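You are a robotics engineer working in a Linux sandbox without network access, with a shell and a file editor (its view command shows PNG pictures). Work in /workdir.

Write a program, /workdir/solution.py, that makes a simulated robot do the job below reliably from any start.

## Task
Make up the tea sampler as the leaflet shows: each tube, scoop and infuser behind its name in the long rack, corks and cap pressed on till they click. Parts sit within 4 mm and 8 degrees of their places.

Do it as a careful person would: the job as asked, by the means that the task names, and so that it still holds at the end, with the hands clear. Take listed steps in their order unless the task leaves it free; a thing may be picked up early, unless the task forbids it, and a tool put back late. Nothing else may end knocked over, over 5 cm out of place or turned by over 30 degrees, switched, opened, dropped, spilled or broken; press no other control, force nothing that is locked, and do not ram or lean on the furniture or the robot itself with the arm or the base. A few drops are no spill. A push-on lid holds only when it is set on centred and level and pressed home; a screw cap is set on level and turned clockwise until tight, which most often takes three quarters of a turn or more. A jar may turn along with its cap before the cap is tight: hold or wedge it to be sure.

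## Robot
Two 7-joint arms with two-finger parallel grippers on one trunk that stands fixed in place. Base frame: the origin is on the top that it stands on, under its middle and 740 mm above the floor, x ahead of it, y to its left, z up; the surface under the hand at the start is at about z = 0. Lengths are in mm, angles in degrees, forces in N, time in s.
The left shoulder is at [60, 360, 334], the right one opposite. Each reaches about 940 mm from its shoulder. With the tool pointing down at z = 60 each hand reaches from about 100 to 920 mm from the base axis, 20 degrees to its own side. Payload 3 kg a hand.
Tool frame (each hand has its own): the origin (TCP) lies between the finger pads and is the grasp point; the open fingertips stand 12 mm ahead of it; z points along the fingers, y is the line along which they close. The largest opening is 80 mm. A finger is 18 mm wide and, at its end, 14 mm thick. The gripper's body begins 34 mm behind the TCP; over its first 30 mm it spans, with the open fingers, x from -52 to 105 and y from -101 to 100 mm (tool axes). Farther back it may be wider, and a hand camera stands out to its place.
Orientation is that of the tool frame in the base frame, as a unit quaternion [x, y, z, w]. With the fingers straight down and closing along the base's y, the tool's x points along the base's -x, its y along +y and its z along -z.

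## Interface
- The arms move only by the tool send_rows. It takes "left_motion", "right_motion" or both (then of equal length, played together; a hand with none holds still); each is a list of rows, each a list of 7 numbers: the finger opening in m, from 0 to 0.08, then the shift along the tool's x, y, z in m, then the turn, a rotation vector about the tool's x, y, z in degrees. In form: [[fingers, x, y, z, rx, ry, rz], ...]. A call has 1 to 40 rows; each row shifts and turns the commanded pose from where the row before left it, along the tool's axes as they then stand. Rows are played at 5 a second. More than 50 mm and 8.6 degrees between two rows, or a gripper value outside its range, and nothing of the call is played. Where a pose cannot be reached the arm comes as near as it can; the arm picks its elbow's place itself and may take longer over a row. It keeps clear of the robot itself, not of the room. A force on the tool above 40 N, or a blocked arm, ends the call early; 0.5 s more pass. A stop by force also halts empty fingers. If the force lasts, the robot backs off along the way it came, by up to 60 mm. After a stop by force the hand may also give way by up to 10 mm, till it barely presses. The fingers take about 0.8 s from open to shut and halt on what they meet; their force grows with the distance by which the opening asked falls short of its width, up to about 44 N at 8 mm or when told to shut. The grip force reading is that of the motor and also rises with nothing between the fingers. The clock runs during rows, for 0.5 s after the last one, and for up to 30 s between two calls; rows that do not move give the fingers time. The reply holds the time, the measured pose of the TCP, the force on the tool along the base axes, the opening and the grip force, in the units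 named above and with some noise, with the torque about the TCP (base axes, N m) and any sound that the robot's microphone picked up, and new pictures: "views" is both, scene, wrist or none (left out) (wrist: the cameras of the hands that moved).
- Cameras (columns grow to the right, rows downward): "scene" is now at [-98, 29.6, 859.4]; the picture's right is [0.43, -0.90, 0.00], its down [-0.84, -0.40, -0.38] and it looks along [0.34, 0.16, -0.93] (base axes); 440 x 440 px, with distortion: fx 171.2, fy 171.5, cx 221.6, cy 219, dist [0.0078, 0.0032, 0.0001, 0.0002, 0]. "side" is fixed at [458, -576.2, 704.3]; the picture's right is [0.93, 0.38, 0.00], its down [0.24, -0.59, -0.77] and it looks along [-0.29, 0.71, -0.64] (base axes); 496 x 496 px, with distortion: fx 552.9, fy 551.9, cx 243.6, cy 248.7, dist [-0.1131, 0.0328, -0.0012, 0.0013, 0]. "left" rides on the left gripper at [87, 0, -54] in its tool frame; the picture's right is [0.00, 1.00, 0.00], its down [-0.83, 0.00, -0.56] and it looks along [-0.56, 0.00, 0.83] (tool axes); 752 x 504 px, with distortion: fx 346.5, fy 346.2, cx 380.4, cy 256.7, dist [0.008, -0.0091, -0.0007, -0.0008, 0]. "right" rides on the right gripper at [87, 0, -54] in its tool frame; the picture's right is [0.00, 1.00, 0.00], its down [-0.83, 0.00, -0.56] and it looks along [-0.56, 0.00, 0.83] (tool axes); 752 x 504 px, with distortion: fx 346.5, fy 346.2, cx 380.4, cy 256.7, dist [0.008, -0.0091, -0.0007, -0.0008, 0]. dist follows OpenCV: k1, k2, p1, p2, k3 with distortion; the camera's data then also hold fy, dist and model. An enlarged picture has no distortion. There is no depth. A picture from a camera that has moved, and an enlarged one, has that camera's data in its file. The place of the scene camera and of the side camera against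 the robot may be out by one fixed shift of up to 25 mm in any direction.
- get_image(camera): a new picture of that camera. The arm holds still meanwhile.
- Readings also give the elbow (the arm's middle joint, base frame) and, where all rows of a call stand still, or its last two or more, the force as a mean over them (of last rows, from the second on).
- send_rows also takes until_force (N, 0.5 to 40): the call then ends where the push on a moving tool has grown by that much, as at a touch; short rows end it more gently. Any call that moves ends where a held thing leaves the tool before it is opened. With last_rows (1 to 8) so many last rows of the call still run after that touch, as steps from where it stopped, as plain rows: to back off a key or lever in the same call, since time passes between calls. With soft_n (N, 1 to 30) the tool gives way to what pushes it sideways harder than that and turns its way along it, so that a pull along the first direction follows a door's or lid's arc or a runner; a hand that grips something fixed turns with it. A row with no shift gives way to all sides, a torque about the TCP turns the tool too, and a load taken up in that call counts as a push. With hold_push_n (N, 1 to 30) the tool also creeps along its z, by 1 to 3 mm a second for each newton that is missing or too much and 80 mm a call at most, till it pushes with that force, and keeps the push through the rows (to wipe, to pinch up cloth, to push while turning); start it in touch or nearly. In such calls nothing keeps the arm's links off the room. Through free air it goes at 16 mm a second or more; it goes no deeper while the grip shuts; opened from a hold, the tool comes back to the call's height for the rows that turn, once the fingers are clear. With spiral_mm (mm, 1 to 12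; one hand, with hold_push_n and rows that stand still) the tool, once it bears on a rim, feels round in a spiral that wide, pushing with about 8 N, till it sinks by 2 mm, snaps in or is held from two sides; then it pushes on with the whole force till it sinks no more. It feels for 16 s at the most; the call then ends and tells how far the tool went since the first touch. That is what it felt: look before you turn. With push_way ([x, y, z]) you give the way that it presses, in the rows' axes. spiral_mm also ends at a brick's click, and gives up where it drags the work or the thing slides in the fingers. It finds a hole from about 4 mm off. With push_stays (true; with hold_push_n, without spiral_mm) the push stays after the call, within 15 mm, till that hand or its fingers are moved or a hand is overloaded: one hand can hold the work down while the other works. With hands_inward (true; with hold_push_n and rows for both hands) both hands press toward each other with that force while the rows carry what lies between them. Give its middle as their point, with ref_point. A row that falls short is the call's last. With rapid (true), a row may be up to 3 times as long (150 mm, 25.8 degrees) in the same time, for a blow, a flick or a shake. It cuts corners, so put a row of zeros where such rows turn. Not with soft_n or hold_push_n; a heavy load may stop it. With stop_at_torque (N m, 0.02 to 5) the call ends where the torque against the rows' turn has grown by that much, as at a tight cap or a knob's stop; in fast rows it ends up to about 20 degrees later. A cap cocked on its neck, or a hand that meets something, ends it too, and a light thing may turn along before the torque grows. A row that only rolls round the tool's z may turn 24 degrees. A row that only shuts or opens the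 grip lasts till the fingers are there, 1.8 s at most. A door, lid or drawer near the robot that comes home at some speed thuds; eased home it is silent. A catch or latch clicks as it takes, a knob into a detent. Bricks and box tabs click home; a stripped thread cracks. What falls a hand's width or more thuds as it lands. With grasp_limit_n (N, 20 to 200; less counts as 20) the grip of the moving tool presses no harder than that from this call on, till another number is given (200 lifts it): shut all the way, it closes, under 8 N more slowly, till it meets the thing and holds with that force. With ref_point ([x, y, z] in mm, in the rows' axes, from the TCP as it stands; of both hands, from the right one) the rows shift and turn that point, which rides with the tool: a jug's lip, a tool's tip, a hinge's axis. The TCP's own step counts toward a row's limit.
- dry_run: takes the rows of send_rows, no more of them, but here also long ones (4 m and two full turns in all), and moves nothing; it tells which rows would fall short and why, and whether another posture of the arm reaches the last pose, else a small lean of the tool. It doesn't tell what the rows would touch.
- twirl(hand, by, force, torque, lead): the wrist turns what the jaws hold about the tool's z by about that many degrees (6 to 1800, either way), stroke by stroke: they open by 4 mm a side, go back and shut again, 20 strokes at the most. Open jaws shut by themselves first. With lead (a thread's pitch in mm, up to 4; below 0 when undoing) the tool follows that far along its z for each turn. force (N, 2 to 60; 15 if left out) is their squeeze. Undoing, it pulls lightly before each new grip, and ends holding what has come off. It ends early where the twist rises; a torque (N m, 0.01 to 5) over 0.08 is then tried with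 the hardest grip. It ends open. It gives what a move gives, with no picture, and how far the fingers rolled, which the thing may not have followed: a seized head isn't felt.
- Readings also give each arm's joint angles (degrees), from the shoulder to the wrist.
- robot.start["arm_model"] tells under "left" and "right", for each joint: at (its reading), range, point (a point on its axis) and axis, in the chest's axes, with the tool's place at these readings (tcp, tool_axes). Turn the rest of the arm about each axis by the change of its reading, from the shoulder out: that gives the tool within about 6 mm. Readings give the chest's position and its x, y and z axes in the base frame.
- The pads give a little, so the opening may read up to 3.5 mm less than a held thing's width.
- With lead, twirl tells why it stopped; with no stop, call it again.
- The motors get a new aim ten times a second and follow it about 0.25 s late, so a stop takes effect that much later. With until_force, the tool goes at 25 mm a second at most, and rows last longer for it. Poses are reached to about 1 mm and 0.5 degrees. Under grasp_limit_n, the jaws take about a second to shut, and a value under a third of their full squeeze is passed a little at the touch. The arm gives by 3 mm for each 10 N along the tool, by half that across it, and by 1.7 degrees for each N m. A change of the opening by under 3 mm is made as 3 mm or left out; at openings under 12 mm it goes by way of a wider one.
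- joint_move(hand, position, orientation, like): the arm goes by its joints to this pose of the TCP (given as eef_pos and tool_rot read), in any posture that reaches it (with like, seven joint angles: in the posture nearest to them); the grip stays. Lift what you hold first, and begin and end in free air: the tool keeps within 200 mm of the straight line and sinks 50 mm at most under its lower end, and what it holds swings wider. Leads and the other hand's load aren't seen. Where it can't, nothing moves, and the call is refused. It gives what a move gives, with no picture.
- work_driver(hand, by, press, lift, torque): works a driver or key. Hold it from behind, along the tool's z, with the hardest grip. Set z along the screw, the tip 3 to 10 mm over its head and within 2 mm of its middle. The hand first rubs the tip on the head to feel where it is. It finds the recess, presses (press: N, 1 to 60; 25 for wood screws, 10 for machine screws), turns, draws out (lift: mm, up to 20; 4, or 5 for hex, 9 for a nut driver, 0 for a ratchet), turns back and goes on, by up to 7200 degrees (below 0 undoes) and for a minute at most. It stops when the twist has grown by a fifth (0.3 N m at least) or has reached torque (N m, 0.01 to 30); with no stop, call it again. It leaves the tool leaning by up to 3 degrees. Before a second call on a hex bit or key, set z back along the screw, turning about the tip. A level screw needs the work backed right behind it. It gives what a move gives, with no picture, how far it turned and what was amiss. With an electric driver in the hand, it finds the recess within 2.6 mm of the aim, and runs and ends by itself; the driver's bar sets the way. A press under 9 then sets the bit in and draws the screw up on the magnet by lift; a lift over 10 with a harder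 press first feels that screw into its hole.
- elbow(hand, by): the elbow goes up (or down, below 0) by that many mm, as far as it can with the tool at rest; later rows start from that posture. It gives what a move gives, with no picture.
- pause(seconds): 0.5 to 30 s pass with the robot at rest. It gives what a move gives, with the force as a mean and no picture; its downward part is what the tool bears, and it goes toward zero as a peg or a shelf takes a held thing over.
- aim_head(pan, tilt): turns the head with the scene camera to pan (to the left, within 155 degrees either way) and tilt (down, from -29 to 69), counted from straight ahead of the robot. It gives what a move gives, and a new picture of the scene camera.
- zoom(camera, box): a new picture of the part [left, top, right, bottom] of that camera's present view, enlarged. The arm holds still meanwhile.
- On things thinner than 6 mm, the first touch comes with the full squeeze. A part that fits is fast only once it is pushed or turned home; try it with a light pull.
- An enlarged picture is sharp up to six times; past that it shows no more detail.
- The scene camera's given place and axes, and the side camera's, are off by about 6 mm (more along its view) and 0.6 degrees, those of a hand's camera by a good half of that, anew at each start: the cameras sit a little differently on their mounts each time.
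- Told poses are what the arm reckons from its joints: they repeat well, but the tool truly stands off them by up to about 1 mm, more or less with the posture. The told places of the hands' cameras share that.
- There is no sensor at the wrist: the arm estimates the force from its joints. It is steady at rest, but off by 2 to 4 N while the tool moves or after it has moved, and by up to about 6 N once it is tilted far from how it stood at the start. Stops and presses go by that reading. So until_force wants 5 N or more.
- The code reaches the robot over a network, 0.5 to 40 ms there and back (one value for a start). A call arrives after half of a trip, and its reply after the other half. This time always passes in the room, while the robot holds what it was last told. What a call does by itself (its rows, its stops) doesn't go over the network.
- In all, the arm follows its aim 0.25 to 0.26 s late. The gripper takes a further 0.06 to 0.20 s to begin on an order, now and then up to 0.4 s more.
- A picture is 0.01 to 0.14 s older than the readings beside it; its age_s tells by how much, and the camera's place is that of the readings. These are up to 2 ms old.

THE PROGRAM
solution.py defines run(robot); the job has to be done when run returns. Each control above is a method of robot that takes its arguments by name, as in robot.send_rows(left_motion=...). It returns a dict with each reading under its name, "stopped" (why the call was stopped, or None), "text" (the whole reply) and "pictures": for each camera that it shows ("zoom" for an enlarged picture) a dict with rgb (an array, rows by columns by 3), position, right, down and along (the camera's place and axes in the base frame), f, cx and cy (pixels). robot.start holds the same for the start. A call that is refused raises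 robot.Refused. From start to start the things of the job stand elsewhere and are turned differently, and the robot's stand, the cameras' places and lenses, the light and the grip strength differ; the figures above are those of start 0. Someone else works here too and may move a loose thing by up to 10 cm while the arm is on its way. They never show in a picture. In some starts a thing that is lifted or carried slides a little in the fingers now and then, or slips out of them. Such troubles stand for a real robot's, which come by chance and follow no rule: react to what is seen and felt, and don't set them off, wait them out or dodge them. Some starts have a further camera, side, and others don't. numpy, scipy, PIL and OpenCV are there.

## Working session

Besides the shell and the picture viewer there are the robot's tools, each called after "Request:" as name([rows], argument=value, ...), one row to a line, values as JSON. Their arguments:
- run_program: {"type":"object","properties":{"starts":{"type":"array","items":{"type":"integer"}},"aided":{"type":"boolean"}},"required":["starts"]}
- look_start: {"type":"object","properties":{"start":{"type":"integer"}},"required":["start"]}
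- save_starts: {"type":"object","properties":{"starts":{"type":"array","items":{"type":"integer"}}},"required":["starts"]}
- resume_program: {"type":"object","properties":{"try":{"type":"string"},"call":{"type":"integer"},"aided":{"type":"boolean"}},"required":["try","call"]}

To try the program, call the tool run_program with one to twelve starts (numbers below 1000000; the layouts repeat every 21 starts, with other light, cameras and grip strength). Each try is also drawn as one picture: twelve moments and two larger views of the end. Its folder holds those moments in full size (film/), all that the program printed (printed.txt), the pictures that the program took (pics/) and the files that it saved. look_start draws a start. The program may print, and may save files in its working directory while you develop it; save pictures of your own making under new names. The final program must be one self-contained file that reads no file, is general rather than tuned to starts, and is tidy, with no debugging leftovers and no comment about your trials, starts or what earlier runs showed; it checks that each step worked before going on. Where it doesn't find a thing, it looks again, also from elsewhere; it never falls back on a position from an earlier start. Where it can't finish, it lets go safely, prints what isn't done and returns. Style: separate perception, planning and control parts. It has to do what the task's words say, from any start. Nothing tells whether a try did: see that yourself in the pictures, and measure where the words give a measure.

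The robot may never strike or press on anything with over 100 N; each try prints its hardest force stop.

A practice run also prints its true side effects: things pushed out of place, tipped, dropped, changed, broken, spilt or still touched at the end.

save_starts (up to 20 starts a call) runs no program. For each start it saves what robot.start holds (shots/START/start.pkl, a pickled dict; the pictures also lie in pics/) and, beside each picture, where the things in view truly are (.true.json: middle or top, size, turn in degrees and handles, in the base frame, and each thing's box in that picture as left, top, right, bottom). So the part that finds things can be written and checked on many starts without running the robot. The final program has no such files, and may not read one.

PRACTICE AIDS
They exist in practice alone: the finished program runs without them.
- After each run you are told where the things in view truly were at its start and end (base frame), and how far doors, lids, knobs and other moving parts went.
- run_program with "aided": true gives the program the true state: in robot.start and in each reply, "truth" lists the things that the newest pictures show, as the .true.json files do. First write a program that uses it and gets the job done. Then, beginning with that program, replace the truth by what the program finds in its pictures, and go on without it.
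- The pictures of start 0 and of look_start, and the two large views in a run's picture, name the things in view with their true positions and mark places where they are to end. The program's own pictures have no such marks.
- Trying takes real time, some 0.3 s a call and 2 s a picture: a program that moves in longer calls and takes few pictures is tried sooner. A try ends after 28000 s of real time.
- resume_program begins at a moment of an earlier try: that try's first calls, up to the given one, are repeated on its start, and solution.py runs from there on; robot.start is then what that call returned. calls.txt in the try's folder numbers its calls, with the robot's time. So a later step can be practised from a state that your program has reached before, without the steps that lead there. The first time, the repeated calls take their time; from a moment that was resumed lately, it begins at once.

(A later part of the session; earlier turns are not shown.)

```bash
cd /workdir && cat dev/src/00_head.py dev/src/10_view.py dev/src/15_shapes.py
```

```text
"""Makes up the tea sampler in the leaflet's order: tubes, corks, scoop, infuser, cap.

Parts of this file: geometry, perception, planning, control, and the job itself.
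Lengths are in mm and angles in degrees, in the robot's base frame unless said otherwise.
"""
import copy
from dataclasses import dataclass, field

import cv2
import numpy as np
from scipy import ndimage
from scipy.optimize import least_squares, linear_sum_assignment
from scipy.sparse.csgraph import dijkstra
from scipy.spatial.transform import Rotation

HANDS = ("left", "right")
UP = np.array([0.0, 0.0, 1.0])


# ======================================================================== geometry

def turn_z(angle):
    c, s = np.cos(np.radians(angle)), np.sin(np.radians(angle))
    return np.array([[c, -s, 0.0], [s, c, 0.0], [0.0, 0.0, 1.0]])


def turn_by(vector):
    """Rotation matrix of a rotation vector in degrees."""
    return Rotation.from_rotvec(vector, degrees=True).as_matrix()


def turn_of(matrix):
    """Rotation vector, in degrees, of a rotation matrix."""
    return Rotation.from_matrix(matrix).as_rotvec(degrees=True)


def wrap(angle):
    return (angle + 180.0) % 360.0 - 180.0


def dot(a, b):
    return (a * b).sum(-1)


def norm(a):
    return np.linalg.norm(a, axis=-1)


def at_height(xy, z):
    return np.array([xy[0], xy[1], z], float)


def tool_axes(yaw, lean=0.0):
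    """Fingers down, the camera facing `yaw`; a positive lean points the fingers that way too and lowers the camera."""
    return turn_z(yaw) @ np.diag([-1.0, 1.0, -1.0]) @ turn_by([0.0, -lean, 0.0])


def skin(x, y, z, pitch):
    """Points on the faces of the box that spans these three ranges."""
    ticks = [np.linspace(a, b, int(np.ceil((b - a) / pitch)) + 1) for a, b in (x, y, z)]
    grid = np.stack(np.meshgrid(*ticks, indexing="ij"), -1)
    outer = np.ones(grid.shape[:3], bool)
    outer[1:-1, 1:-1, 1:-1] = False
    return grid[outer]


HAND_BODY = np.concatenate([skin((-22, 22), (-102, 102), (-100, -34), 11), skin((-52, -28), (-19, 19), (-82, -42), 9),
                            skin((22, 72), (-6, 6), (-95, -68), 12), skin((76, 108), (-20, 20), (-76, -43), 9)])


def finger_parts(opening):
    """Points on the tips and the shanks of both fingers, in the tool frame."""
    tip = skin((-9, 9), (0, 14), (-6, 12), 4.7)
    shank = np.concatenate([skin((-9.5, 9.5), (3, 16), (-12, -8), 6), skin((-10, 10), (7, 21), (-22, -18), 7),
                            skin((-11, 11), (6, 27), (-34, -28), 7)])
    return [(part + [0, opening / 2, 0]) * [1, side, 1] for side in (1, -1) for part in (tip, shank)]


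# ======================================================================== perception: pictures and outlines

CAMERA_PLACE = np.array([87.0, 0.0, -53.6])  # of a hand's camera, in the tool frame
CAMERA_AXES = np.array([[0, 1, 0], [-0.8265, 0, -0.5629], [-0.5629, 0, 0.8265]]).T
CAMERA_SLANT = 34.3


class View:
    """A hand camera's picture, taken with the TCP at `tcp`.

    `mount` (shift and turn in the camera's axes) tells how the camera sits off its nominal place.
    """

    def __init__(self, picture, tcp, opening, mount):
        self.rgb = picture["rgb"].astype(np.float32)
        axes = np.stack([picture["right"], picture["down"], picture["along"]], 1)
        self.told_axes = Rotation.from_matrix(axes).as_matrix()
        self.tcp, self.tool_axes = tcp, self.told_axes @ CAMERA_AXES.T
        self.told_position = tcp + self.tool_axes @ CAMERA_PLACE
        self.focal = np.array([picture["f"], picture.get("fy", picture["f"])], float)
        self.centre = np.array([picture["cx"], picture["cy"]], float)
        self.dist = np.array(picture.get("dist", np.zeros(5)), float)
        self.size = np.array(self.rgb.shape[1::-1])
        self.grey, self.white = self.rgb.mean(2), self.rgb.min(2)
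        self.set_mount(mount)
        self.free = np.ones(self.grey.shape, np.uint8)  # zero where the fingers are in the way
        for part in finger_parts(opening):
            pixels = self.project(part @ self.tool_axes.T + tcp).astype(np.int32)
            cv2.fillConvexPoly(self.free, cv2.convexHull(pixels), 0)
        self.free = cv2.erode(self.free, np.ones((5, 5))).astype(np.float32)

    def set_mount(self, mount):
        self.position = self.told_position + self.told_axes @ mount[:3]
        self.axes = self.told_axes @ turn_by(mount[3:])

    def project(self, points):
        """Pixels of points; those behind the camera or far outside its field land far off the picture."""
        local = (points - self.position) @ self.axes
        depth = np.maximum(local[..., 2], 1e-3)
        x, y = np.clip(local[..., 0] / depth, -2, 2), np.clip(local[..., 1] / depth, -2, 2)
        k1, k2, p1, p2, k3 = self.dist
        r2 = x * x + y * y
        held = np.minimum(r2, 3.0)
        gain = 1 + held * (k1 + held * (k2 + held * k3))
        bent = np.stack([x * gain + 2 * p1 * x * y + p2 * (r2 + 2 * x * x),
                         y * gain + p1 * (r2 + 2 * y * y) + 2 * p2 * x * y], -1)
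        return bent * self.focal + self.centre

    def shows(self, pixels, border=2.0):
        return ((pixels >= border) & (pixels <= self.size - 1 - border)).all(-1) & (sample(self.free, pixels) > 0.5)

    def scale(self, point):
        """Pixels to a mm at this point."""
        return self.focal[0] / max((point - self.position) @ self.axes[:, 2], 1.0)

    def colours(self, points):
        """The colours at these points, and which of them the picture shows."""
        pixels = self.project(points)
        return sample(self.rgb, pixels), self.shows(pixels)


def sample(image, pixels):
    flat = pixels.reshape(-1, 2).astype(np.float32)
    padded = np.pad(flat, ((0, 256 - len(flat) % 256), (0, 0))).reshape(-1, 256, 2)
    values = cv2.remap(image, padded, None, cv2.INTER_LINEAR, borderMode=cv2.BORDER_REPLICATE)
    return values.reshape((-1,) + image.shape[2:])[:len(flat)].reshape(pixels.shape[:-1] + image.shape[2:])


def ring(radius, z, count=36):
    angle = np.linspace(0, 2 * np.pi, count, endpoint=False)
    return np.stack([radius * np.cos(angle), radius * np.sin(angle), np.full(count, float(z))], 1)


@dataclass
class Outline:
    """Points on a thing's edges, each with the edge's direction and the way from its darker to its lighter side."""
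    points: np.ndarray
    along: np.ndarray
    lighter: np.ndarray

    @staticmethod
    def circle(centre, radius, count=36, dark_inside=True):
        out = ring(1.0, 0, count)
        return Outline(centre + radius * out, np.cross(UP, out), out if dark_inside else -out)

    @staticmethod
    def line(a, b, lighter, count):
        a, b = np.array(a, float), np.array(b, float)
        return Outline(np.linspace(a, b, count), np.tile((b - a) / norm(b - a), (count, 1)),
                       np.tile(np.array(lighter, float), (count, 1)))

    @staticmethod
    def join(outlines):
        return Outline(*(np.concatenate([getattr(o, name) for o in outlines]) for name in ("points", "along", "lighter")))

    def where(self, keep):
        return Outline(self.points[keep], self.along[keep], self.lighter[keep])

    def placed(self, position, axes):
        return Outline(self.points @ axes.T + position, self.along @ axes.T, self.lighter @ axes.T)


def find_edges(view, outline, reach, image=None):
    """For each outline point the nearest strong edge across it: pixel, normal, step in brightness (-1: not shown)."""
    pixels = view.project(outline.points)
    along = view.project(outline.points + 0.1 * outline.along) - pixels
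    along /= np.maximum(norm(along), 1e-9)[:, None]
    normal = along[:, ::-1] * [1, -1]
    normal *= np.sign(dot(normal, view.project(outline.points + 0.1 * outline.lighter) - pixels))[:, None]
    offsets = np.arange(-np.ceil(reach) - 3, np.ceil(reach) + 3.1, 0.5)
    spots = pixels[:, None, None] + offsets[:, None, None] * normal[:, None, None] \
        + np.array([-1.0, 0, 1])[:, None] * along[:, None, None]
    profile = sample(view.grey if image is None else image, spots).mean(2)
    slope = 5 * ndimage.gaussian_filter1d(profile, 2.0, axis=1, order=1)
    peak = (slope >= np.roll(slope, 1, 1)) & (slope > np.roll(slope, -1, 1)) & (np.abs(offsets) <= reach)
    best = (np.where(peak, slope, 0) * np.exp(-0.5 * (offsets / reach) ** 2)).argmax(1).clip(1, len(offsets) - 2)
    rows = np.arange(len(best))
    before, top, after = slope[rows, best - 1], slope[rows, best], slope[rows, best + 1]
    shift = offsets[best] + 0.25 * (after - before) / np.maximum(2 * top - before - after, 1e-6)
    step = np.where(view.shows(pixels, 4), np.where(peak[rows, best], top, 0).clip(0), -1)
    return pixels + np.where(step > 0, shift, 0)[:, None] * normal, normal, step


@dataclass
class Fit:
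    values: np.ndarray
    support: float  # the share of the shown outline that lies on clear edges


def fit_outline(views, model, guess, spread, reaches, image="grey", faint=3.0):
    """Adjusts `guess` till the outline `model(values, view)` lies on the pictures' edges.

    `spread` is how far each value may be off; `reaches` are the search widths in pixels, round by round.
    """
    guess, spread = np.array(guess, float), np.array(spread, float)
    values = guess.copy()
    for reach in reaches:
        edges = [find_edges(view, model(values, view), reach, getattr(view, image)) for view in views]
        steps = np.concatenate([step for _, _, step in edges])
        clear = steps > faint

        def misfit(x):
            return np.concatenate([dot(view.project(model(x, view).points) - pixels, normal)
                                   for view, (pixels, normal, _) in zip(views, edges)])

        off = misfit(values)
        slope = np.stack([(misfit(values + 0.01 * unit) - off) / 0.01 for unit in np.eye(len(values))], 1)
        change = np.zeros(len(values))
        for width in np.geomspace(reach, max(reach / 5, 0.4), 6):
            weight = clear / (1 + ((off + slope @ change) / width) ** 2) ** 2 / max(width, 1.0) ** 2
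            change = np.linalg.solve(slope.T * weight @ slope + np.diag(spread ** -2.0),
                                     (guess - values) / spread ** 2 - slope.T * weight @ off)
        values = values + change
    on_edge = np.sum(clear & (np.abs(off + slope @ change) < max(reaches[-1] / 2, 1.0)))
    return Fit(values, on_edge / max(np.sum(steps >= 0), len(steps) / (2 * len(views)), 1))


# ======================================================================== perception: the things' shapes

TEAS = ("mint", "rose", "chamomile", "lavender", "marigold", "cornflower", "rosehip", "cinnamon")
RACK_TOP, RACK_FLOOR, STAND_TOP, STAND_FLOOR = 42.0, 12.0, 25.0, 6.0
HOLES = {"scoop": (-163.0, 6.5), **{tea: (36.0 * i - 126, 13.5) for i, tea in enumerate(TEAS)},
         "infuser": (163.0, 9.5)}  # place along the rack and radius
BAND_RADIUS, BAND_LOW, BAND_HIGH = 13.3, 70.2, 81.8
CORK_PROFILE = np.array([(12.7, 11.0), (13.5, 12.0), (13.5, 24.5), (13.2, 25.7), (12.3, 26.7), (11.0, 27.0)])


def pad_outline():
    """The dark pads of the open fingers, in the tool frame."""
    lines = []
    for s in (-1, 1):
        lines += [Outline.line([9, s * 49.5, -2.5], [9, s * 49.5, 8], [0, s, 0], 12),
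                  Outline.line([7, s * 48.6, -5.3], [-7, s * 48.6, -5.3], [0, s, 0], 12),
                  Outline.line([9, s * 41.5, 9.7], [9, s * 47.5, 9.7], [0, 0, 1], 6),
                  Outline.line([-9, s * 41.5, -5.15], [-9, s * 46, -5.15], [0, 0, -1], 4),
                  Outline.line([-9, s * 40.3, -3.5], [-9, s * 40.3, -1], [0, -s, 0], 3)]
    return Outline.join(lines)


def holes_outline(names, count=20):
    """The rims of these holes, in the rack's frame."""
    return Outline.join([Outline.circle(np.array([HOLES[name][0], 0, RACK_TOP]), HOLES[name][1] - 0.1, count)
                         for name in names])


def facing(eye, radius):
    """Bearing of the eye from an upright cylinder, and the half angle of the side that it sees, in radians."""
    return np.arctan2(eye[1], eye[0]), np.arccos(min(radius / max(norm(eye[:2]), 1e-6), 1.0))


def arc(radius, z, angles, lighter):
    """Part of a level circle; `lighter` is (outward, upward)."""
    out = np.stack([np.cos(angles), np.sin(angles), 0 * angles], 1)
    return Outline(radius * out + z * UP, np.cross(UP, out), lighter[0] * out + lighter[1] * UP)


def flanks(eye, radius, low, high, count, dark_inside=True):
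    """The two sides of an upright cylinder as seen from `eye`."""
    bearing, half = facing(eye, radius)
    lines = []
    for angle in (bearing - half, bearing + half):
        out = np.array([np.cos(angle), np.sin(angle), 0])
        lines.append(Outline.line(radius * out + low * UP, radius * out + high * UP, out if dark_inside else -out, count))
    return Outline.join(lines)


def band_outline(eye):
    """A tube's white paper band, in the tube's frame."""
    bearing, half = facing(eye, BAND_RADIUS)
    angles = bearing + 0.93 * half * np.linspace(-1, 1, 21)
    return Outline.join([arc(BAND_RADIUS, BAND_LOW, angles, (0, 1)), arc(BAND_RADIUS, BAND_HIGH, angles, (0, -1)),
                         flanks(eye, BAND_RADIUS, BAND_LOW + 1.5, BAND_HIGH - 1.5, 6, dark_inside=False)])


def head_outline(eye, profile):
    """The far rim and the sides of a stopper's dark head, in the stopper's frame."""
    bearing, half = facing(eye, profile[:, 0].max())
    angles = bearing + np.pi + (np.pi - half) * np.linspace(-0.97, 0.97, 31)
    out = np.stack([np.cos(angles), np.sin(angles), 0 * angles], 1)
    rise = np.maximum(-(out @ eye) + profile[:, 0].max(), 0) / max(eye[2] - profile[-1, 1], 1.0)
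    radius, z = profile[(profile[:, 0] + rise[:, None] * profile[:, 1]).argmax(1)].T
    rim = Outline(radius[:, None] * out + z[:, None] * UP, np.cross(UP, out), out)
    return Outline.join([rim, flanks(eye, profile[1, 0], profile[1, 1] + 1, profile[2, 1] - 1, 7)])


def seen_from(view, shape, position, axes):
    """The outline `shape(eye)` of a thing with this pose."""
    return shape((view.position - position) @ axes).placed(position, axes)


def calibrate(views, mount, rack_pose, names):
    """How a hand's camera sits on its mount, from the finger pads and several views of the rack's empty holes."""
    pads, holes = pad_outline(), holes_outline(names, 12)
    fingers = copy.copy(views[0])
    fingers.grey = np.median([view.grey for view in views], 0).astype(np.float32)
    fingers.free = np.ones_like(fingers.free)
    on_fingers = Outline.join([pads] * 3).placed(fingers.tcp, fingers.tool_axes)

    def pads_only(values, view):
        view.set_mount(values)
        return on_fingers

    spread = [4, 4, 7, 0.3, 0.3, 0.3]
    mount = max((fit_outline([fingers], pads_only, mount + [0, down, along, 0, 0, 0], spread, (14, 8, 4, 2), faint=6)
                 for down in (0, -4, 4) for along in (0, -7, 7)), key=lambda fit: fit.support).values

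    def model(values, view):
        view.set_mount(values[:6])
        if view is fingers:
            return on_fingers
        wobble = values[9:].reshape(-1, 3)[views.index(view)]
        return holes.placed(at_height(values[6:8], 0) + wobble, turn_z(values[8]))

    fit = fit_outline([fingers] + views, model, np.r_[mount, rack_pose, np.zeros(3 * len(views))],
                      spread + [10, 10, 3] + [0.25] * 3 * len(views), (9, 5, 3, 2, 2))
    for view in views:
        view.set_mount(fit.values[:6])
    return fit
```

```bash
cd /workdir && cat dev/src/20_find.py dev/src/30_arm.py
```

```text
# ======================================================================== perception: finding things on the table

TABLE = np.array([[-30.0, -640.0], [650.0, 830.0]])  # the corners of the area that is searched


def grid_of(area, pitch):
    return np.stack(np.meshgrid(*[np.arange(a, b, pitch) for a, b in area.T], indexing="ij"), -1)


def plan_of(view, grid, z):
    """The picture as a plan of the level z: colours, and where it is shown."""
    return view.colours(np.concatenate([grid, np.full(grid.shape[:2] + (1,), z)], -1))


def stamp(shape, yaw, pitch, reach):
    """The pattern `shape(x, y)` turned by yaw, as a kernel for plans."""
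    spots = grid_of(np.array([[-reach] * 2, [reach + 1] * 2], float), pitch) @ turn_z(yaw)[:2, :2]
    return shape(spots[..., 0], spots[..., 1]).astype(np.float32)


def peaks(score, grid, floor, apart):
    """(spot, score) of the local maxima above `floor`, best first."""
    size = 2 * int(apart / (grid[1, 0, 0] - grid[0, 0, 0])) + 1
    found = []
    for cell in sorted(map(tuple, np.argwhere((score > floor) & (score == ndimage.maximum_filter(score, size)))),
                       key=lambda cell: -score[cell]):
        if all(norm(grid[cell] - spot) > apart for spot, _ in found):
            found.append((grid[cell], float(score[cell])))
    return found


def find_rack(views, pitch=4.0):
    """Pose (x, y, yaw) of the rack, a dark bar with a row of darker holes, or None. Its x points to the infuser."""
    def rack(x, y):
        off = np.hypot(x % 36 - 18, y)
        hole, between = (np.abs(x) < 144) & (off < 11), (np.abs(x) < 150) & (np.abs(y) < 20) & (off > 15)
        bar, table = (np.abs(x) < 180) & (np.abs(y) < 40), (np.abs(x) < 180) & (np.abs(np.abs(y) - 60) < 10)
        return sum(light / light.sum() - dark / dark.sum() for light, dark in ((between, hole), (table, bar)))

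    grid = grid_of(TABLE, pitch)
    plans = [plan_of(view, grid, RACK_TOP) for view in views]
    count = sum(shown for _, shown in plans)
    level = sum(np.log(colour[..., 0] + 10) * shown for colour, shown in plans) / np.maximum(count, 1)
    level = np.where(count > 0, level, np.median(level[count > 0]) - 0.5).astype(np.float32)
    guesses = []
    for yaw in np.arange(-180.0, 0, 2.5):
        score = cv2.filter2D(level, -1, stamp(rack, yaw, pitch, 196))
        guesses.append((score.max(), *grid.reshape(-1, 2)[score.argmax()], yaw))
    _, x, y, yaw = max(guesses)
    rims = holes_outline(HOLES)
    fits = [fit_outline(views, lambda pose, view: rims.placed(at_height(pose, 0), turn_z(pose[2])),
                        [x + shift * np.cos(np.radians(yaw)), y + shift * np.sin(np.radians(yaw)), way],
                        [6, 6, 2], (6, 4, 3, 3)) for way in (yaw, yaw + 180) for shift in (-36, 0, 36)]
    best = max(fits, key=lambda fit: fit.support)
    return best.values if best.support > 0.2 else None


def probe(view, spots, pattern):
    """Colours at a pattern of points (towards the camera, aside, up) about each spot, and where all are shown."""
    towards = view.position[:2] - spots
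    towards /= np.maximum(norm(towards), 1e-6)[:, None]
    xy = spots[:, None] + pattern[:, :1] * towards[:, None] + pattern[:, 1:2] * (towards[:, None, ::-1] * [-1, 1])
    colours, shown = view.colours(np.concatenate([xy, np.broadcast_to(pattern[:, 2:], xy.shape[:2] + (1,))], -1))
    return colours, shown.all(1)


def score_map(views, grid, height, rate):
    """Each view's marks `rate(view, spots)` over the grid; NaN where a view has nothing to say."""
    spots = grid.reshape(-1, 2)
    marks = np.full((len(views), len(spots)), np.nan)
    for row, view in zip(marks, views):
        seen = plan_of(view, grid, height)[1].ravel()
        row[seen] = rate(view, spots[seen])
    return marks.reshape((len(views),) + grid.shape[:2])


def agreed(marks, share):
    """The mean of the best marks of each spot, taken from this share of the views that show it."""
    count = np.isfinite(marks).sum(0)
    used = np.maximum(np.ceil(share * count), 2 if len(marks) > 1 else 1)
    ranked = -np.sort(-np.nan_to_num(marks, nan=-1.0), 0).clip(None, 0)
    return (ranked * (np.arange(len(marks))[:, None, None] < used)).sum(0) / used


def fan(radius, z, angles):
    """Pattern points on a level circle; angle 0 is towards the camera."""
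    angles = np.radians(angles)
    return np.stack([radius * np.cos(angles), radius * np.sin(angles), np.full(len(angles), float(z))], 1)


def rate_stopper(radius):
    """Marks for a dark head of this radius on the light table."""
    inside = np.concatenate([fan(0.72 * radius, 26, np.arange(0, 360, 45)), fan(radius, 16, [-35, 0, 35])])
    outside = fan(radius + 4.5, 26, np.linspace(75, 285, 9))

    def rate(view, spots):
        colours, shown = probe(view, spots, np.concatenate([inside, outside]))
        dark, light = np.split(colours[..., 1] + 5, [len(inside)], 1)
        return np.where(shown, 1 - np.sort(dark, 1)[:, -2] / np.sort(light, 1)[:, 2], np.nan)
    return rate


def rate_band(floor):
    """Marks for the white band of a tube whose foot is at this height."""
    angles = [-60, -40, -20, 0, 20, 40, 60]
    pattern = np.concatenate([fan(BAND_RADIUS, floor + z, angles) for z in (76, 62, 91)])

    def rate(view, spots):
        colours, shown = probe(view, spots, pattern)
        band, below, above = (colours.min(2) + 5).reshape(len(spots), 3, -1).swapaxes(0, 1)
        slant = norm(view.position[:2] - spots) / (view.position[2] - floor - 76)
        marks = np.sort(1 - np.maximum(below, above) / band, 1)[:, 1:].clip(-0.3, 0.6).mean(1)
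        return np.where(shown & (slant > 0.22), marks, np.nan)
    return rate

# ======================================================================== planning: the arms

# The left arm is the mirror image of the right one. Joint angles are the robot's readings.
SHOULDER = np.array([60.0, -360.0, 334.0])
MIRROR = {"left": np.array([1.0, -1.0, 1.0]), "right": np.ones(3)}
UPPER_ARM, FOREARM, ELBOW_OFFSET, WRIST_OFFSET, WRIST_TO_TCP = 316.0, 384.0, 82.5, 88.0, 207.0
LINKS = [(0, 0, 0), (0, 0, -1), (0, UPPER_ARM, 1), (ELBOW_OFFSET, 0, 1),
         (-ELBOW_OFFSET, FOREARM, -1), (0, 0, 1), (WRIST_OFFSET, 0, 1)]  # offset, length, quarter twists
JOINT_SIGN = np.array([1, 1, 1, -1, 1, -1, 1])
JOINT_ZERO = np.array([0, 0, 0, 0, 0, 180, 0])
JOINT_LOW = np.array([-164.0, -99, -164, 6, -164, -33, -209])
JOINT_HIGH = np.array([164.0, 99, 164, 174, 164, 179, 119])

# Balls (link, x, y, z, radius) that cover an arm; link 7 is the tool.
BALLS = np.array(
    [(0, 0, 0, -170, 56), (0, 0, 0, -130, 56), (0, 0, -20, -85, 56), (0, 0, -50, -45, 56), (0, 0, -74, 0, 56),
     (0, 0, -30, 0, 56), (1, 0, 0, 30, 56), (1, 0, 0, 74, 56), (1, 0, -45, 50, 56), (1, 0, -85, 20, 56),
     (1, 0, -130, 0, 56), (1, 0, -170, 0, 56), (2, 0, 0, -100, 56), (2, 15, 10, -65, 56), (2, 50, 35, -30, 55),
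     (2, 82, 56, 0, 56), (2, 82, 20, 0, 56), (3, 0, 0, 20, 56), (3, 0, 0, 56, 56), (3, -45, 35, 35, 55),
     (3, -75, 70, 8, 56), (3, -82, 105, 0, 56), (4, 0, 0, -225, 56), (4, 0, 15, -195, 52), (4, 0, 55, -165, 38),
     (4, 0, 78, -130, 32), (4, 0, 88, -95, 32), (4, 0, 92, -60, 35), (4, 0, 82, 0, 50), (4, 0, 35, 0, 50),
     (5, 0, 0, 8, 50), (5, 45, 10, 3, 50), (5, 88, -10, 0, 46), (5, 88, 38, 0, 46), (6, 0, 0, 68, 46)]
    + [(7, 0, y, z, 27) for y in (-80, -40, 0, 40, 80) for z in (-56, -88)]
    + [(7, 0, -70, -122, 24), (7, 0, 70, -122, 24), (7, -36, 0, -60, 26), (7, 90, 0, -58, 22), (7, 55, 0, -78, 14),
       (7, 0, -50, -20, 16), (7, 0, 50, -20, 16), (7, 0, -47, 3, 11), (7, 0, 47, 3, 11)], float)
BALL_LINK = BALLS[:, 0].astype(int)
ON_TOOL = BALL_LINK == 7
SELF_PAIRS = np.array([(i, j) for i, a in enumerate(BALL_LINK) for j, b in enumerate(BALL_LINK)
                       if (a <= 1 and b >= 4 and j > 23) or (a in (2, 3) and b == 7) or (a == 4 and b == 7)]).T


def link_frames(hand, joints):
    """Frames (..., 8, 4, 4) of the seven links and the tool."""
    q = np.radians(np.asarray(joints, float) * JOINT_SIGN + JOINT_ZERO)
    frame = np.broadcast_to(np.eye(4), q.shape[:-1] + (4, 4)).copy()
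    frame[..., :3, 3] = SHOULDER
    frames = []
    for i, (offset, length, sa) in enumerate(LINKS):
        ca, c, s = 1 - abs(sa), np.cos(q[..., i]), np.sin(q[..., i])
        step = np.zeros_like(frame)
        step[..., 0, 0], step[..., 0, 1] = c, -s
        step[..., 1, 0], step[..., 1, 1] = s * ca, c * ca
        step[..., 2, 0], step[..., 2, 1] = s * sa, c * sa
        step[..., 1:3, 2] = -sa, ca
        step[..., 3] = offset, -sa * length, ca * length, 1
        frame = frame @ step
        frames.append(frame)
    to_tool = np.diag([-1.0, -MIRROR[hand][1], 1.0, 1.0])
    to_tool[2, 3] = WRIST_TO_TCP
    frames = np.stack(frames + [frame @ to_tool], -3)
    frames[..., :3, :] *= MIRROR[hand][:, None]
    return frames


def tool_pose(hand, joints):
    frame = link_frames(hand, joints)[..., 7, :, :]
    return frame[..., :3, 3], frame[..., :3, :3]


def ball_centres(frames):
    own = frames[..., BALL_LINK, :3, :]
    return (own[..., :3] @ BALLS[:, 1:4, None])[..., 0] + own[..., 3]


def postures(hand, position, axes, step=4.0):
    """All postures within the joint ranges that give this tool pose, by steps of the last joint."""
    flip = MIRROR[hand]
    position, axes = position * flip, axes * flip[:, None] * flip
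    q7 = np.radians(np.arange(JOINT_LOW[6] + 1, JOINT_HIGH[6], step))
    x6 = np.outer(-np.cos(q7), axes[:, 0]) + np.outer(np.sin(q7), axes[:, 1])
    z6 = np.cross(axes[:, 2], x6)
    span = SHOULDER - (position - WRIST_TO_TCP * axes[:, 2] - WRIST_OFFSET * x6)
    d = norm(span)
    back = span / d[:, None]
    upper, fore = np.hypot(UPPER_ARM, ELBOW_OFFSET), np.hypot(FOREARM, ELBOW_OFFSET)
    e1 = z6 - dot(back, z6)[:, None] * back
    with np.errstate(invalid="ignore", divide="ignore"):
        at_shoulder = np.arccos((d * d + upper ** 2 - fore ** 2) / (2 * d * upper)) + np.arctan(ELBOW_OFFSET / UPPER_ARM)
        at_wrist = np.arccos((d * d + fore ** 2 - upper ** 2) / (2 * d * fore)) + np.arctan(ELBOW_OFFSET / FOREARM)
        swivel = np.arccos(-dot(back, z6) / np.tan(at_wrist) / norm(e1))[:, None]
        e1 = e1 / norm(e1)[:, None]
    a, b = at_shoulder[:, None], at_wrist[:, None]
    found = []
    for side in (1, -1):
        out = np.cos(swivel) * e1 + side * np.sin(swivel) * np.cross(back, e1)
        z5 = -np.cos(b) * back - np.sin(b) * out
        z3, x3 = -np.cos(a) * back + np.sin(a) * out, -np.sin(a) * back - np.cos(a) * out
        z4, x5 = np.cross(x3, z3), np.cross(z5, z6)
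        q5 = np.arctan2(-dot(x5, z4), dot(x5, np.cross(z5, z4)))
        q6 = (1.5 * np.pi - np.arctan2(dot(x6, z5), dot(x6, x5))) % (2 * np.pi) - np.pi / 2
        for facing in (1, -1):
            q1 = np.arctan2(facing * z3[:, 1], facing * z3[:, 0])
            q2 = facing * np.arccos(np.clip(z3[:, 2], -1, 1))
            z2 = np.stack([-np.sin(q1), np.cos(q1), 0 * q1], -1)
            q3 = np.arctan2(dot(x3, z2), dot(x3, np.cross(z2, z3)))
            found.append(np.stack([q1, q2, q3, at_shoulder + at_wrist, q5, q6, q7], -1))
    found = np.degrees(np.concatenate(found))
    return found[joint_margin(found) >= 0]


def joint_margin(joints):
    return np.minimum(joints - JOINT_LOW, JOINT_HIGH - joints).min(-1)


def jacobian(hand, frames):
    """Tool speed (m, rad) for each radian of a joint."""
    axis = frames[..., :7, :3, 2] * (JOINT_SIGN * MIRROR[hand][1])[:, None]
    lever = (frames[..., 7:, :3, 3] - frames[..., :7, :3, 3]) / 1000
    return np.concatenate([np.cross(axis, lever), axis], -1).swapaxes(-1, -2)


def least_step(jac, error):
    gram = jac @ jac.swapaxes(-1, -2) + 1e-5 * np.eye(jac.shape[-2])
    return np.degrees(jac.swapaxes(-1, -2) @ np.linalg.solve(gram, error[..., None]))[..., 0]


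def follow(hand, joints, position, axes, step=20.0):
    """Postures (steps, n, 7) along a straight line to a pose, as the robot picks them when it plays rows."""
    joints = np.atleast_2d(joints).astype(float)
    start, start_axes = tool_pose(hand, joints[0])
    turn = turn_of(axes @ start_axes.T)
    count = int(max(norm(position - start) / step, norm(turn) / 6)) + 1
    path = []
    for t in np.linspace(0, 1, count + 1)[1:]:
        aim, aim_axes = start + t * (position - start), turn_by(t * turn) @ start_axes
        for _ in range(2):
            frames = link_frames(hand, joints)
            twist = np.cross(frames[:, 7, :3, :3].swapaxes(1, 2), aim_axes.T).sum(1) / 2
            error = np.concatenate([(aim - frames[:, 7, :3, 3]) / 1000, twist], -1)
            joints = joints + least_step(jacobian(hand, frames), error)
        path.append(joints)


@dataclass
class Block:
    """A box with rounded edges; with no width it is a rod, with no size a ball."""
    centre: np.ndarray
    half: tuple
    axes: np.ndarray = field(default_factory=lambda: np.eye(3))
    radius: float = 0.0

    def distance(self, points):
        inside = np.abs((points - self.centre) @ self.axes) - self.half
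        return norm(np.maximum(inside, 0)) + np.minimum(inside.max(-1), 0) - self.radius


def post(xy, low, high, radius):
    """An upright cylinder, as a rod with a rounded top."""
    top = high - 0.4 * radius
    return Block(at_height(xy, (low + top) / 2), (0, 0, max(top - low, 0) / 2), radius=radius)


ROBOT_BLOCKS = (
    [Block(np.array([60.0, y, 65]), (0, 0, 65), radius=62) for y in (-360, 360)]
    + [Block(np.array([60.0, y, 0]), (0, 0, 10), radius=78) for y in (-360, 360)]
    + [Block(np.array([-25.0, y, 20]), (40, 60, 40), radius=32) for y in (-360, 360)]
    + [Block(np.array([0.0, 0, 0]), (0, 0, 40), radius=52), Block(np.array([-15.0, 0, 85]), (82, 26, 10), radius=6),
       Block(np.array([-60.0, 0, 475]), (12, 8, 385), turn_by([0, -8.5, 0]), 10),
       Block(np.array([-110.0, 0, 860]), (0, 0, 0), radius=90)])
```

```bash
cd /workdir && cat dev/src/35_route.py dev/src/40_reach.py dev/src/50_rig.py dev/t1.py dev/log.py dev/data.py
```

```text
# ======================================================================== planning: postures and routes

@dataclass
class Load:
    """What a hand carries: balls (x, y, z, radius) and its upward axis in the tool frame, and the tilt it bears."""
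    balls: np.ndarray
    axis: np.ndarray
    tilt: float


class Space:
    """The room as one arm meets it."""
    WRIST_SLACK = 22.0  # the balls of forearm and hand overlap before the real links touch

    def __init__(self, hand, other_joints, blocks, load=None):
        self.hand, self.load = hand, load
        self.blocks = blocks
        self.other = ball_centres(link_frames(other_hand(hand), other_joints))

    def clearance(self, joints, hand_too=True):
        """Least gap of each posture to the robot itself and the room; `hand_too` tests the hand against the room."""
        joints = np.atleast_2d(joints)
        frames = link_frames(self.hand, joints)
        centres, radius = ball_centres(frames), BALLS[:, 4]
        i, j = SELF_PAIRS
        slack = self.WRIST_SLACK * (BALL_LINK[i] == 4)
        gap = (norm(centres[:, i] - centres[:, j]) - radius[i] - radius[j] + slack).min(1)
        moving = BALL_LINK >= 2
        centres, radius, on_tool = centres[:, moving], radius[moving], ON_TOOL[moving]
        if self.load and hand_too:
            carried = self.load.balls[:, :3] @ frames[:, 7, :3, :3].swapaxes(1, 2) + frames[:, 7:, :3, 3]
            centres, radius = np.concatenate([centres, carried], 1), np.r_[radius, self.load.balls[:, 3]]
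        squares = dot(centres, centres)[..., None] + dot(self.other, self.other) - 2 * centres @ self.other.T
        gap = np.minimum(gap, (np.sqrt(np.maximum(squares, 0)) - radius[:, None] - BALLS[:, 4]).min((1, 2)) - 15)
        if not hand_too:
            centres, radius = centres[:, ~on_tool], radius[~on_tool]
        for block in ROBOT_BLOCKS + self.blocks:
            gap = np.minimum(gap, (block.distance(centres) - radius).min(1))
        return gap

    def comfort(self, path, hand_too=True):
        """For paths (steps, n, 7): 1 far from joint stops, singular postures and obstacles, 0 or less if unusable."""
        flat = path.reshape(-1, 7)
        jac = jacobian(self.hand, link_frames(self.hand, flat)) * np.array([1, 1, 1, 0.3, 0.3, 0.3])[:, None]
        agility = np.sqrt(np.maximum(np.linalg.eigvalsh(jac @ jac.swapaxes(1, 2))[:, 0], 0))
        marks = np.minimum.reduce([(joint_margin(flat) - 1) / 14, (agility - 0.012) / 0.05,
                                   (self.clearance(flat, hand_too) - 5) / 35])
        return np.minimum(marks, 1).reshape(path.shape[:-1]).min(0)

    def tilt(self, joints):
        return np.degrees(np.arccos(np.clip((tool_pose(self.hand, joints)[1] @ self.load.axis)[..., 2], -1, 1)))

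    def levelled(self, joints):
        """The nearest posture that holds the load upright."""
        for _ in range(6):
            frames = link_frames(self.hand, joints)
            twist = np.cross(frames[7, :3, :3] @ self.load.axis, UP)
            joints = joints + least_step(jacobian(self.hand, frames)[3:5], twist[:2])
            joints = np.clip(joints, JOINT_LOW + 3, JOINT_HIGH - 3)
        return joints

    def leg(self, a, b, need, depth=3):
        """Postures that lead from a to b by straight joint moves, or None. `need(joints)` is the gap to keep."""
        line = np.linspace(a, b, int(np.abs(b - a).max() / 2.5) + 3)
        tcp = tool_pose(self.hand, line)[0]
        tipped = self.load and self.tilt(line).max() > self.load.tilt
        swings = (norm(tcp - np.linspace(tcp[0], tcp[-1], len(tcp))).max() > 130
                  or tcp[:, 2].min() < min(tcp[0, 2], tcp[-1, 2]) - 35)
        if not tipped and not swings:
            return [b] if (self.clearance(line) >= need(line)).all() else None
        if depth == 0:
            return None
        middle = self.levelled((a + b) / 2) if tipped else (a + b) / 2
        first = self.leg(a, middle, need, depth - 1)
        second = first and self.leg(middle, b, need, depth - 1)
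        return second and first + second

    def route(self, start, goal, rng, gap=25.0):
        """Postures that lead from start to goal with a gap to everything, or None."""
        ends = np.array([start, goal])
        end_gaps = self.clearance(ends) - 3

        def need(line):
            away = np.abs(line[:, None] - ends).max(-1)
            return np.minimum((end_gaps + 0.5 * np.maximum(away - 6, 0)).min(1), gap)

        found = self.leg(start, goal, need)
        for count in (150, 600, 1500):
            found = found or self.search(np.concatenate([ends, self.stopovers(ends, count, gap, rng)]), need)
        return found

    def stopovers(self, ends, count, gap, rng):
        """Free postures scattered around the line between two postures, and close around each."""
        t = np.clip(rng.uniform(-0.3, 1.3, (3 * count, 1)), 0, 1)
        spread = rng.uniform(5, 25 + count / 15, (3 * count, 1))
        joints = ends[0] + t * (ends[1] - ends[0]) + spread * rng.normal(size=(3 * count, 7))
        joints = np.clip(joints, JOINT_LOW + 4, JOINT_HIGH - 4)
        if self.load:
            joints = np.array([self.levelled(q) for q in joints])
            joints = joints[self.tilt(joints) < self.load.tilt / 2]
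        return joints[self.clearance(joints) > gap + 5][:count]

    def search(self, nodes, need):
        """Shortest route from node 0 to node 1; legs are only tested once a candidate route uses them."""
        length = norm((nodes[:, None] - nodes) * [1.2, 1.2, 1, 1, 0.6, 0.6, 0.3])
        cost, legs = 20 + length * (1 + length / 200), {}
        for _ in range(120):
            total, before = dijkstra(cost, indices=0, return_predecessors=True)
            if total[1] > 1e5:
                return None
            chain = [1]
            while chain[0] != 0:
                chain.insert(0, before[chain[0]])
            steps = list(zip(chain, chain[1:]))
            for a, b in steps:
                if (a, b) not in legs:
                    legs[a, b] = self.leg(nodes[a], nodes[b], need)
                if legs[a, b] is None:
                    cost[a, b] = cost[b, a] = 1e6
            if all(legs[step] for step in steps):
                return [q for step in steps for q in legs[step]]
        return None


def other_hand(hand):
    return HANDS[hand == HANDS[0]]


def joint_distance(a, b):
    return norm((a - b) * [1.2, 1.2, 1, 1, 0.7, 0.7, 0.4])


# ======================================================================== planning: grasps

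@dataclass
class Can:
    """An upright cylinder."""
    centre: np.ndarray
    low: float
    high: float
    radius: float

    def distance(self, points):
        out = norm(points[..., :2] - self.centre[:2]) - self.radius
        over = np.maximum(points[..., 2] - self.high, self.low - points[..., 2])
        return np.hypot(np.maximum(out, 0), np.maximum(over, 0)) + np.minimum(np.maximum(out, over), 0)


def least_distance(points, blocks):
    return np.min([block.distance(points).min(-1) for block in blocks], 0)


@dataclass
class Stance:
    """How a hand stands at a spot, the posture from which it comes straight down there, and how good that is."""
    hand: str
    yaw: float
    lean: float
    hover: np.ndarray
    mark: float

    @property
    def axes(self):
        return tool_axes(self.yaw, self.lean)


def hand_room(point, lean, yaws, opening, blocks):
    """For each yaw, 1 if the hand has ample room at this point and above it, 0 or less if it has none."""
    blocks = [block for block in blocks + ROBOT_BLOCKS if block.distance(point + 60 * UP) < 200]
    axes = np.array([tool_axes(yaw, lean).T for yaw in yaws])
    fingers = least_distance(np.concatenate(finger_parts(opening)) @ axes + point, blocks)
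    body = np.min([least_distance(HAND_BODY @ axes + point + rise * UP, blocks) for rise in (0, 45)], 0)
    return np.minimum(np.minimum((fingers - 1.5) / 4, (body - 2.5) / 5), 1)


def stances(space, point, lean, yaws, opening, rise):
    """The usable stances with the TCP at this point, best first."""
    found = []
    for yaw, room in zip(yaws, hand_room(point, lean, yaws, opening, space.blocks)):
        axes = tool_axes(yaw, lean)
        low = postures(space.hand, point, axes) if room > 0 else []
        if len(low):
            comfort = space.comfort(low[None], hand_too=False)
            low = low[[i for i in np.argsort(-comfort)[:40] if comfort[i] > 0]]
        if len(low):
            path = np.concatenate([low[None], follow(space.hand, low, point + rise * UP, axes, step=40.0)])
            for hover, comfort in zip(path[-1], space.comfort(path, hand_too=False)):
                if comfort > 0:
                    found.append(Stance(space.hand, yaw, lean, hover, min(comfort, room)))
    return sorted(found, key=lambda stance: -stance.mark)


def vantages(space, start, target, distance, slant, yaw):
    """Postures whose camera looks at the target from about that far, `slant` off the vertical, facing about `yaw`."""
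    found = []
    for swing in (0, -25, 25, -50, 50, -80, 80, -120, 120, 180):
        for further in (0, 60):
            axes = tool_axes(yaw + swing, slant - CAMERA_SLANT)
            position = target - axes @ (CAMERA_AXES[:, 2] * (distance + further) + CAMERA_PLACE)
            options = postures(space.hand, position, axes, step=8.0)
            if len(options):
                comfort = space.comfort(options[None])
                marks = np.minimum(comfort, 0.7) - joint_distance(options, start) / 500 - abs(swing) / 100 - further / 200
                best = np.argmax(np.where(comfort > 0.3, marks, -np.inf))
                if comfort[best] > 0.3:
                    found.append((marks[best], options[best]))
    return [joints for _, joints in sorted(found, key=lambda pair: -pair[0])]


# ======================================================================== control

class Setback(Exception):
    """A step did not work out; the job looks again and tries anew."""


class Rig:
    """The robot's controls in terms of poses in the base frame, with its latest readings."""

    def __init__(self, robot):
        self.robot, self.reading = robot, robot.start
        self.aim = {hand: self.pose(hand) for hand in HANDS}  # the commanded pose, from which rows go on
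        self.opening = {hand: min(self.width(hand), 80.0) for hand in HANDS}
        self.mount = {hand: np.zeros(6) for hand in HANDS}

    def pose(self, hand):
        return (np.array(self.reading[f"{hand}_eef_pos"], float),
                Rotation.from_quat(self.reading[f"{hand}_tool_rot"]).as_matrix())

    def joints(self, hand):
        return np.array(self.reading[f"{hand}_joint angles"], float)

    def force(self, hand):
        return np.array(self.reading.get(f"{hand}_mean force", self.reading[f"{hand}_ft_force"]), float)

    def width(self, hand):
        return self.reading[f"{hand}_width"]

    def heard(self, *sounds):
        return any(sound in str(self.reading.get("heard")) for sound in sounds)

    def line(self, hand, position=None, axes=None, opening=None, step=40.0, rest=0, **options):
        """Moves the TCP straight to a pose, `step` mm a row, and rests for some rows. False if it was stopped."""
        start, start_axes = self.aim[hand]
        position, axes = start if position is None else position, start_axes if axes is None else axes
        if opening is not None:
            self.opening[hand] = opening
        turn = turn_of(start_axes.T @ axes)
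        count = min(int(max(norm(position - start) / step, norm(turn) / 7)) + 1, 40 - rest)
        rows = [np.r_[(position - start) @ start_axes @ turn_by(turn * i / count) / 1000, turn] / count
                for i in range(count)] + [np.zeros(6)] * rest
        motion = [[self.opening[hand] / 1000, *row.tolist()] for row in rows]
        self.reading = self.robot.send_rows(**{f"{hand}_motion": motion}, **options)
        stopped = self.reading["stopped"]
        if not stopped:
            self.aim[hand] = position, axes
        elif "row's line" in stopped:
            share = (self.pose(hand)[0] - start) @ (position - start) / max(norm(position - start) ** 2, 1e-6)
            self.aim[hand] = start + share * (position - start), start_axes @ turn_by(share * turn)
        else:
            self.aim[hand] = self.pose(hand)
        return not stopped

    def look(self, hand, position=None, **options):
        """The hand camera's view, taken at rest after a straight move to `position`, if one is given."""
        if not self.line(hand, position, rest=1, views="wrist", **options):
            raise Setback(self.reading["stopped"])
        return View(self.reading["pictures"][hand], self.pose(hand)[0], self.width(hand), self.mount[hand])

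    def swing(self, hand, joints):
        """Goes to a posture by a joint move. False if the robot refused it."""
        position, axes = tool_pose(hand, joints)
        try:
            self.reading = self.robot.joint_move(hand=hand, position=position.tolist(), like=joints.tolist(),
                                                 orientation=Rotation.from_matrix(axes).as_quat().tolist())
        except self.robot.Refused:
            return False
        if self.reading["stopped"]:
            self.aim[hand] = self.pose(hand)
            raise Setback(self.reading["stopped"])
        self.aim[hand] = position, axes
        return True


PARK = np.array([0.0, -55, 0, 80, 0, 60, 0])
BLANKET=[Block(np.array([300.,0,0]),(600,1500,130)),Block(np.array([720.,0,0]),(200,1500,290)),Block(np.array([860.,0,0]),(200,1500,1500))]
def run(robot):
    g=Rig(robot); rng=np.random.default_rng(0)
    space=lambda h: Space(h,g.joints(other_hand(h)),BLANKET)
    def travel(h,goals):
        for k,q in enumerate(goals[:4]):
            path=space(h).route(g.joints(h),q,rng)
            if path and all(g.swing(h,w) for w in path): return True
            print('no way',k,path is None,g.joints(h).round(),q.round())
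    for h in HANDS:
        p=g.pose(h)[0]; g.line(h,np.array([min(p[0],500),p[1],380]))
    for h in HANDS: travel(h,[PARK]*3)
    V={}
    for h,ys in (('left',(600,350,100)),('right',(-400,-180,40))):
        robot.tag='survey'
        V[h]=[g.look(h) for y in ys if travel(h,vantages(space(h),g.joints(h),np.array([300.,y,0]),500,6,0))]
        if h=='left': travel(h,[PARK]*3)
    pose=find_rack(V['left']+V['right']); print(pose)
    for h in HANDS[::-1]:
        robot.tag='calib'
        for slant,yaw in ((30,90),(10,0),(30,-90)):
            if travel(h,vantages(space(h),g.joints(h),at_height(pose,42),280,slant,yaw)): g.look(h)
        if h=='right': travel(h,[PARK]*3)


# ---- development logging
import pickle as _pk, time as _tm, os as _os
class _Spy:
    def __init__(s, robot):
        s._r = robot; s.Refused = robot.Refused; s.start = robot.start; s.log = []
        s._keep('start', {}, robot.start)
    def _keep(s, name, k, r):
        d = {a: b for a, b in r.items() if a != 'pictures'}
        d['pics'] = {c: {a: b for a, b in p.items() if a != 'rgb'} for c, p in r.get('pictures', {}).items()}
        s.log.append((name, k, d, getattr(s, 'tag', None)))
    def __getattr__(s, name):
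        if name.startswith('_') or name == 'tag': raise AttributeError(name)
        f = getattr(s._r, name)
        def call(**k):
            try: r = f(**k)
            except s.Refused as e:
                print('   REFUSED', name, e); s.log.append((name, k, {'refused': str(e), 'pics': {}}, None)); raise
            s._keep(name, k, r)
            if r.get('stopped'): print('   stopped', len(s.log) - 1, name, r['stopped'])
            return r
        return call
_run = run
def run(robot):
    spy = _Spy(robot); t = _tm.time(); c = _tm.process_time()
    try: _run(spy)
    finally:
        _pk.dump(spy.log, open('log.pkl', 'wb')); print('real', round(_tm.time() - t), 'cpu', round(_tm.process_time() - c))
import pickle, glob, os, json, cv2, numpy as np
def shots(run):
    """yield (index, tag, camera, picture dict, last readings)"""
    log=pickle.load(open(run+'/log.pkl','rb'))
    files=sorted(glob.glob(run+'/pics/*.png')); byn={}
    metas=[(f,json.load(open(f[:-4]+'.json'))) for f in files]
    last=None; k=0; out=[]
    for i,(n,a,r,t) in enumerate(log):
        if 'left_eef_pos' in r: last=r
        for cam,p in r['pics'].items():
            for j,(f,m) in enumerate(metas):
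                if f.endswith('_'+cam+'.png') and np.allclose(m['position'],p['position']) and m.get('age_s')==p.get('age_s') and m['f']==p['f'] and m['cx']==p['cx']:
                    metas.pop(j); pic=dict(p); pic['file']=f
                    out.append((i,t,a.get('camera',cam),pic,last)); break
    return out
def withrgb(p):
    p=dict(p); p['rgb']=cv2.imread(p['file'])[:,:,::-1].copy(); return p
def truth(run):
    log=pickle.load(open(run+'/log.pkl','rb')); return log[0][2].get('truth')
def src(*names):
    return ''.join(open(f).read() for f in sorted(glob.glob('/workdir/dev/src/*.py')) if not names or any(os.path.basename(f).startswith(n) for n in names))
def views(G,run,hand,tags=None,mount=np.zeros(6)):
    out=[]
    for i,t,c,p,r in shots(run):
        if c==hand and (tags is None or t in tags):
            v=G['View'](withrgb(p),np.array(r[c+'_eef_pos']),r[c+'_width'],mount); v.index=i; v.tag=t; v.file=p['file']; v.r=r; out.append(v)
    return out
def draw(view,outlines,centre=None,half=60,size=400,gain=1.0):
    uv=[view.project(o.points if hasattr(o,'points') else o) for o in outlines]
    c=np.concatenate(uv).mean(0) if centre is None else view.project(centre)
    s=size/(2*half); M=np.array([[s,0,size/2-s*c[0]],[0,s,size/2-s*c[1]]])
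    im=cv2.warpAffine(np.clip(view.rgb*gain,0,255).astype(np.uint8)[:,:,::-1].copy(),M,(size,size),flags=cv2.INTER_CUBIC)
    for k,U in enumerate(uv):
        for u in U: cv2.circle(im,tuple(np.round(((u-c)*s+size/2)*4).astype(int).tolist()),5,[(0,255,0),(255,0,255),(255,255,0)][k%3],-1,cv2.LINE_AA,2)
    return im
```

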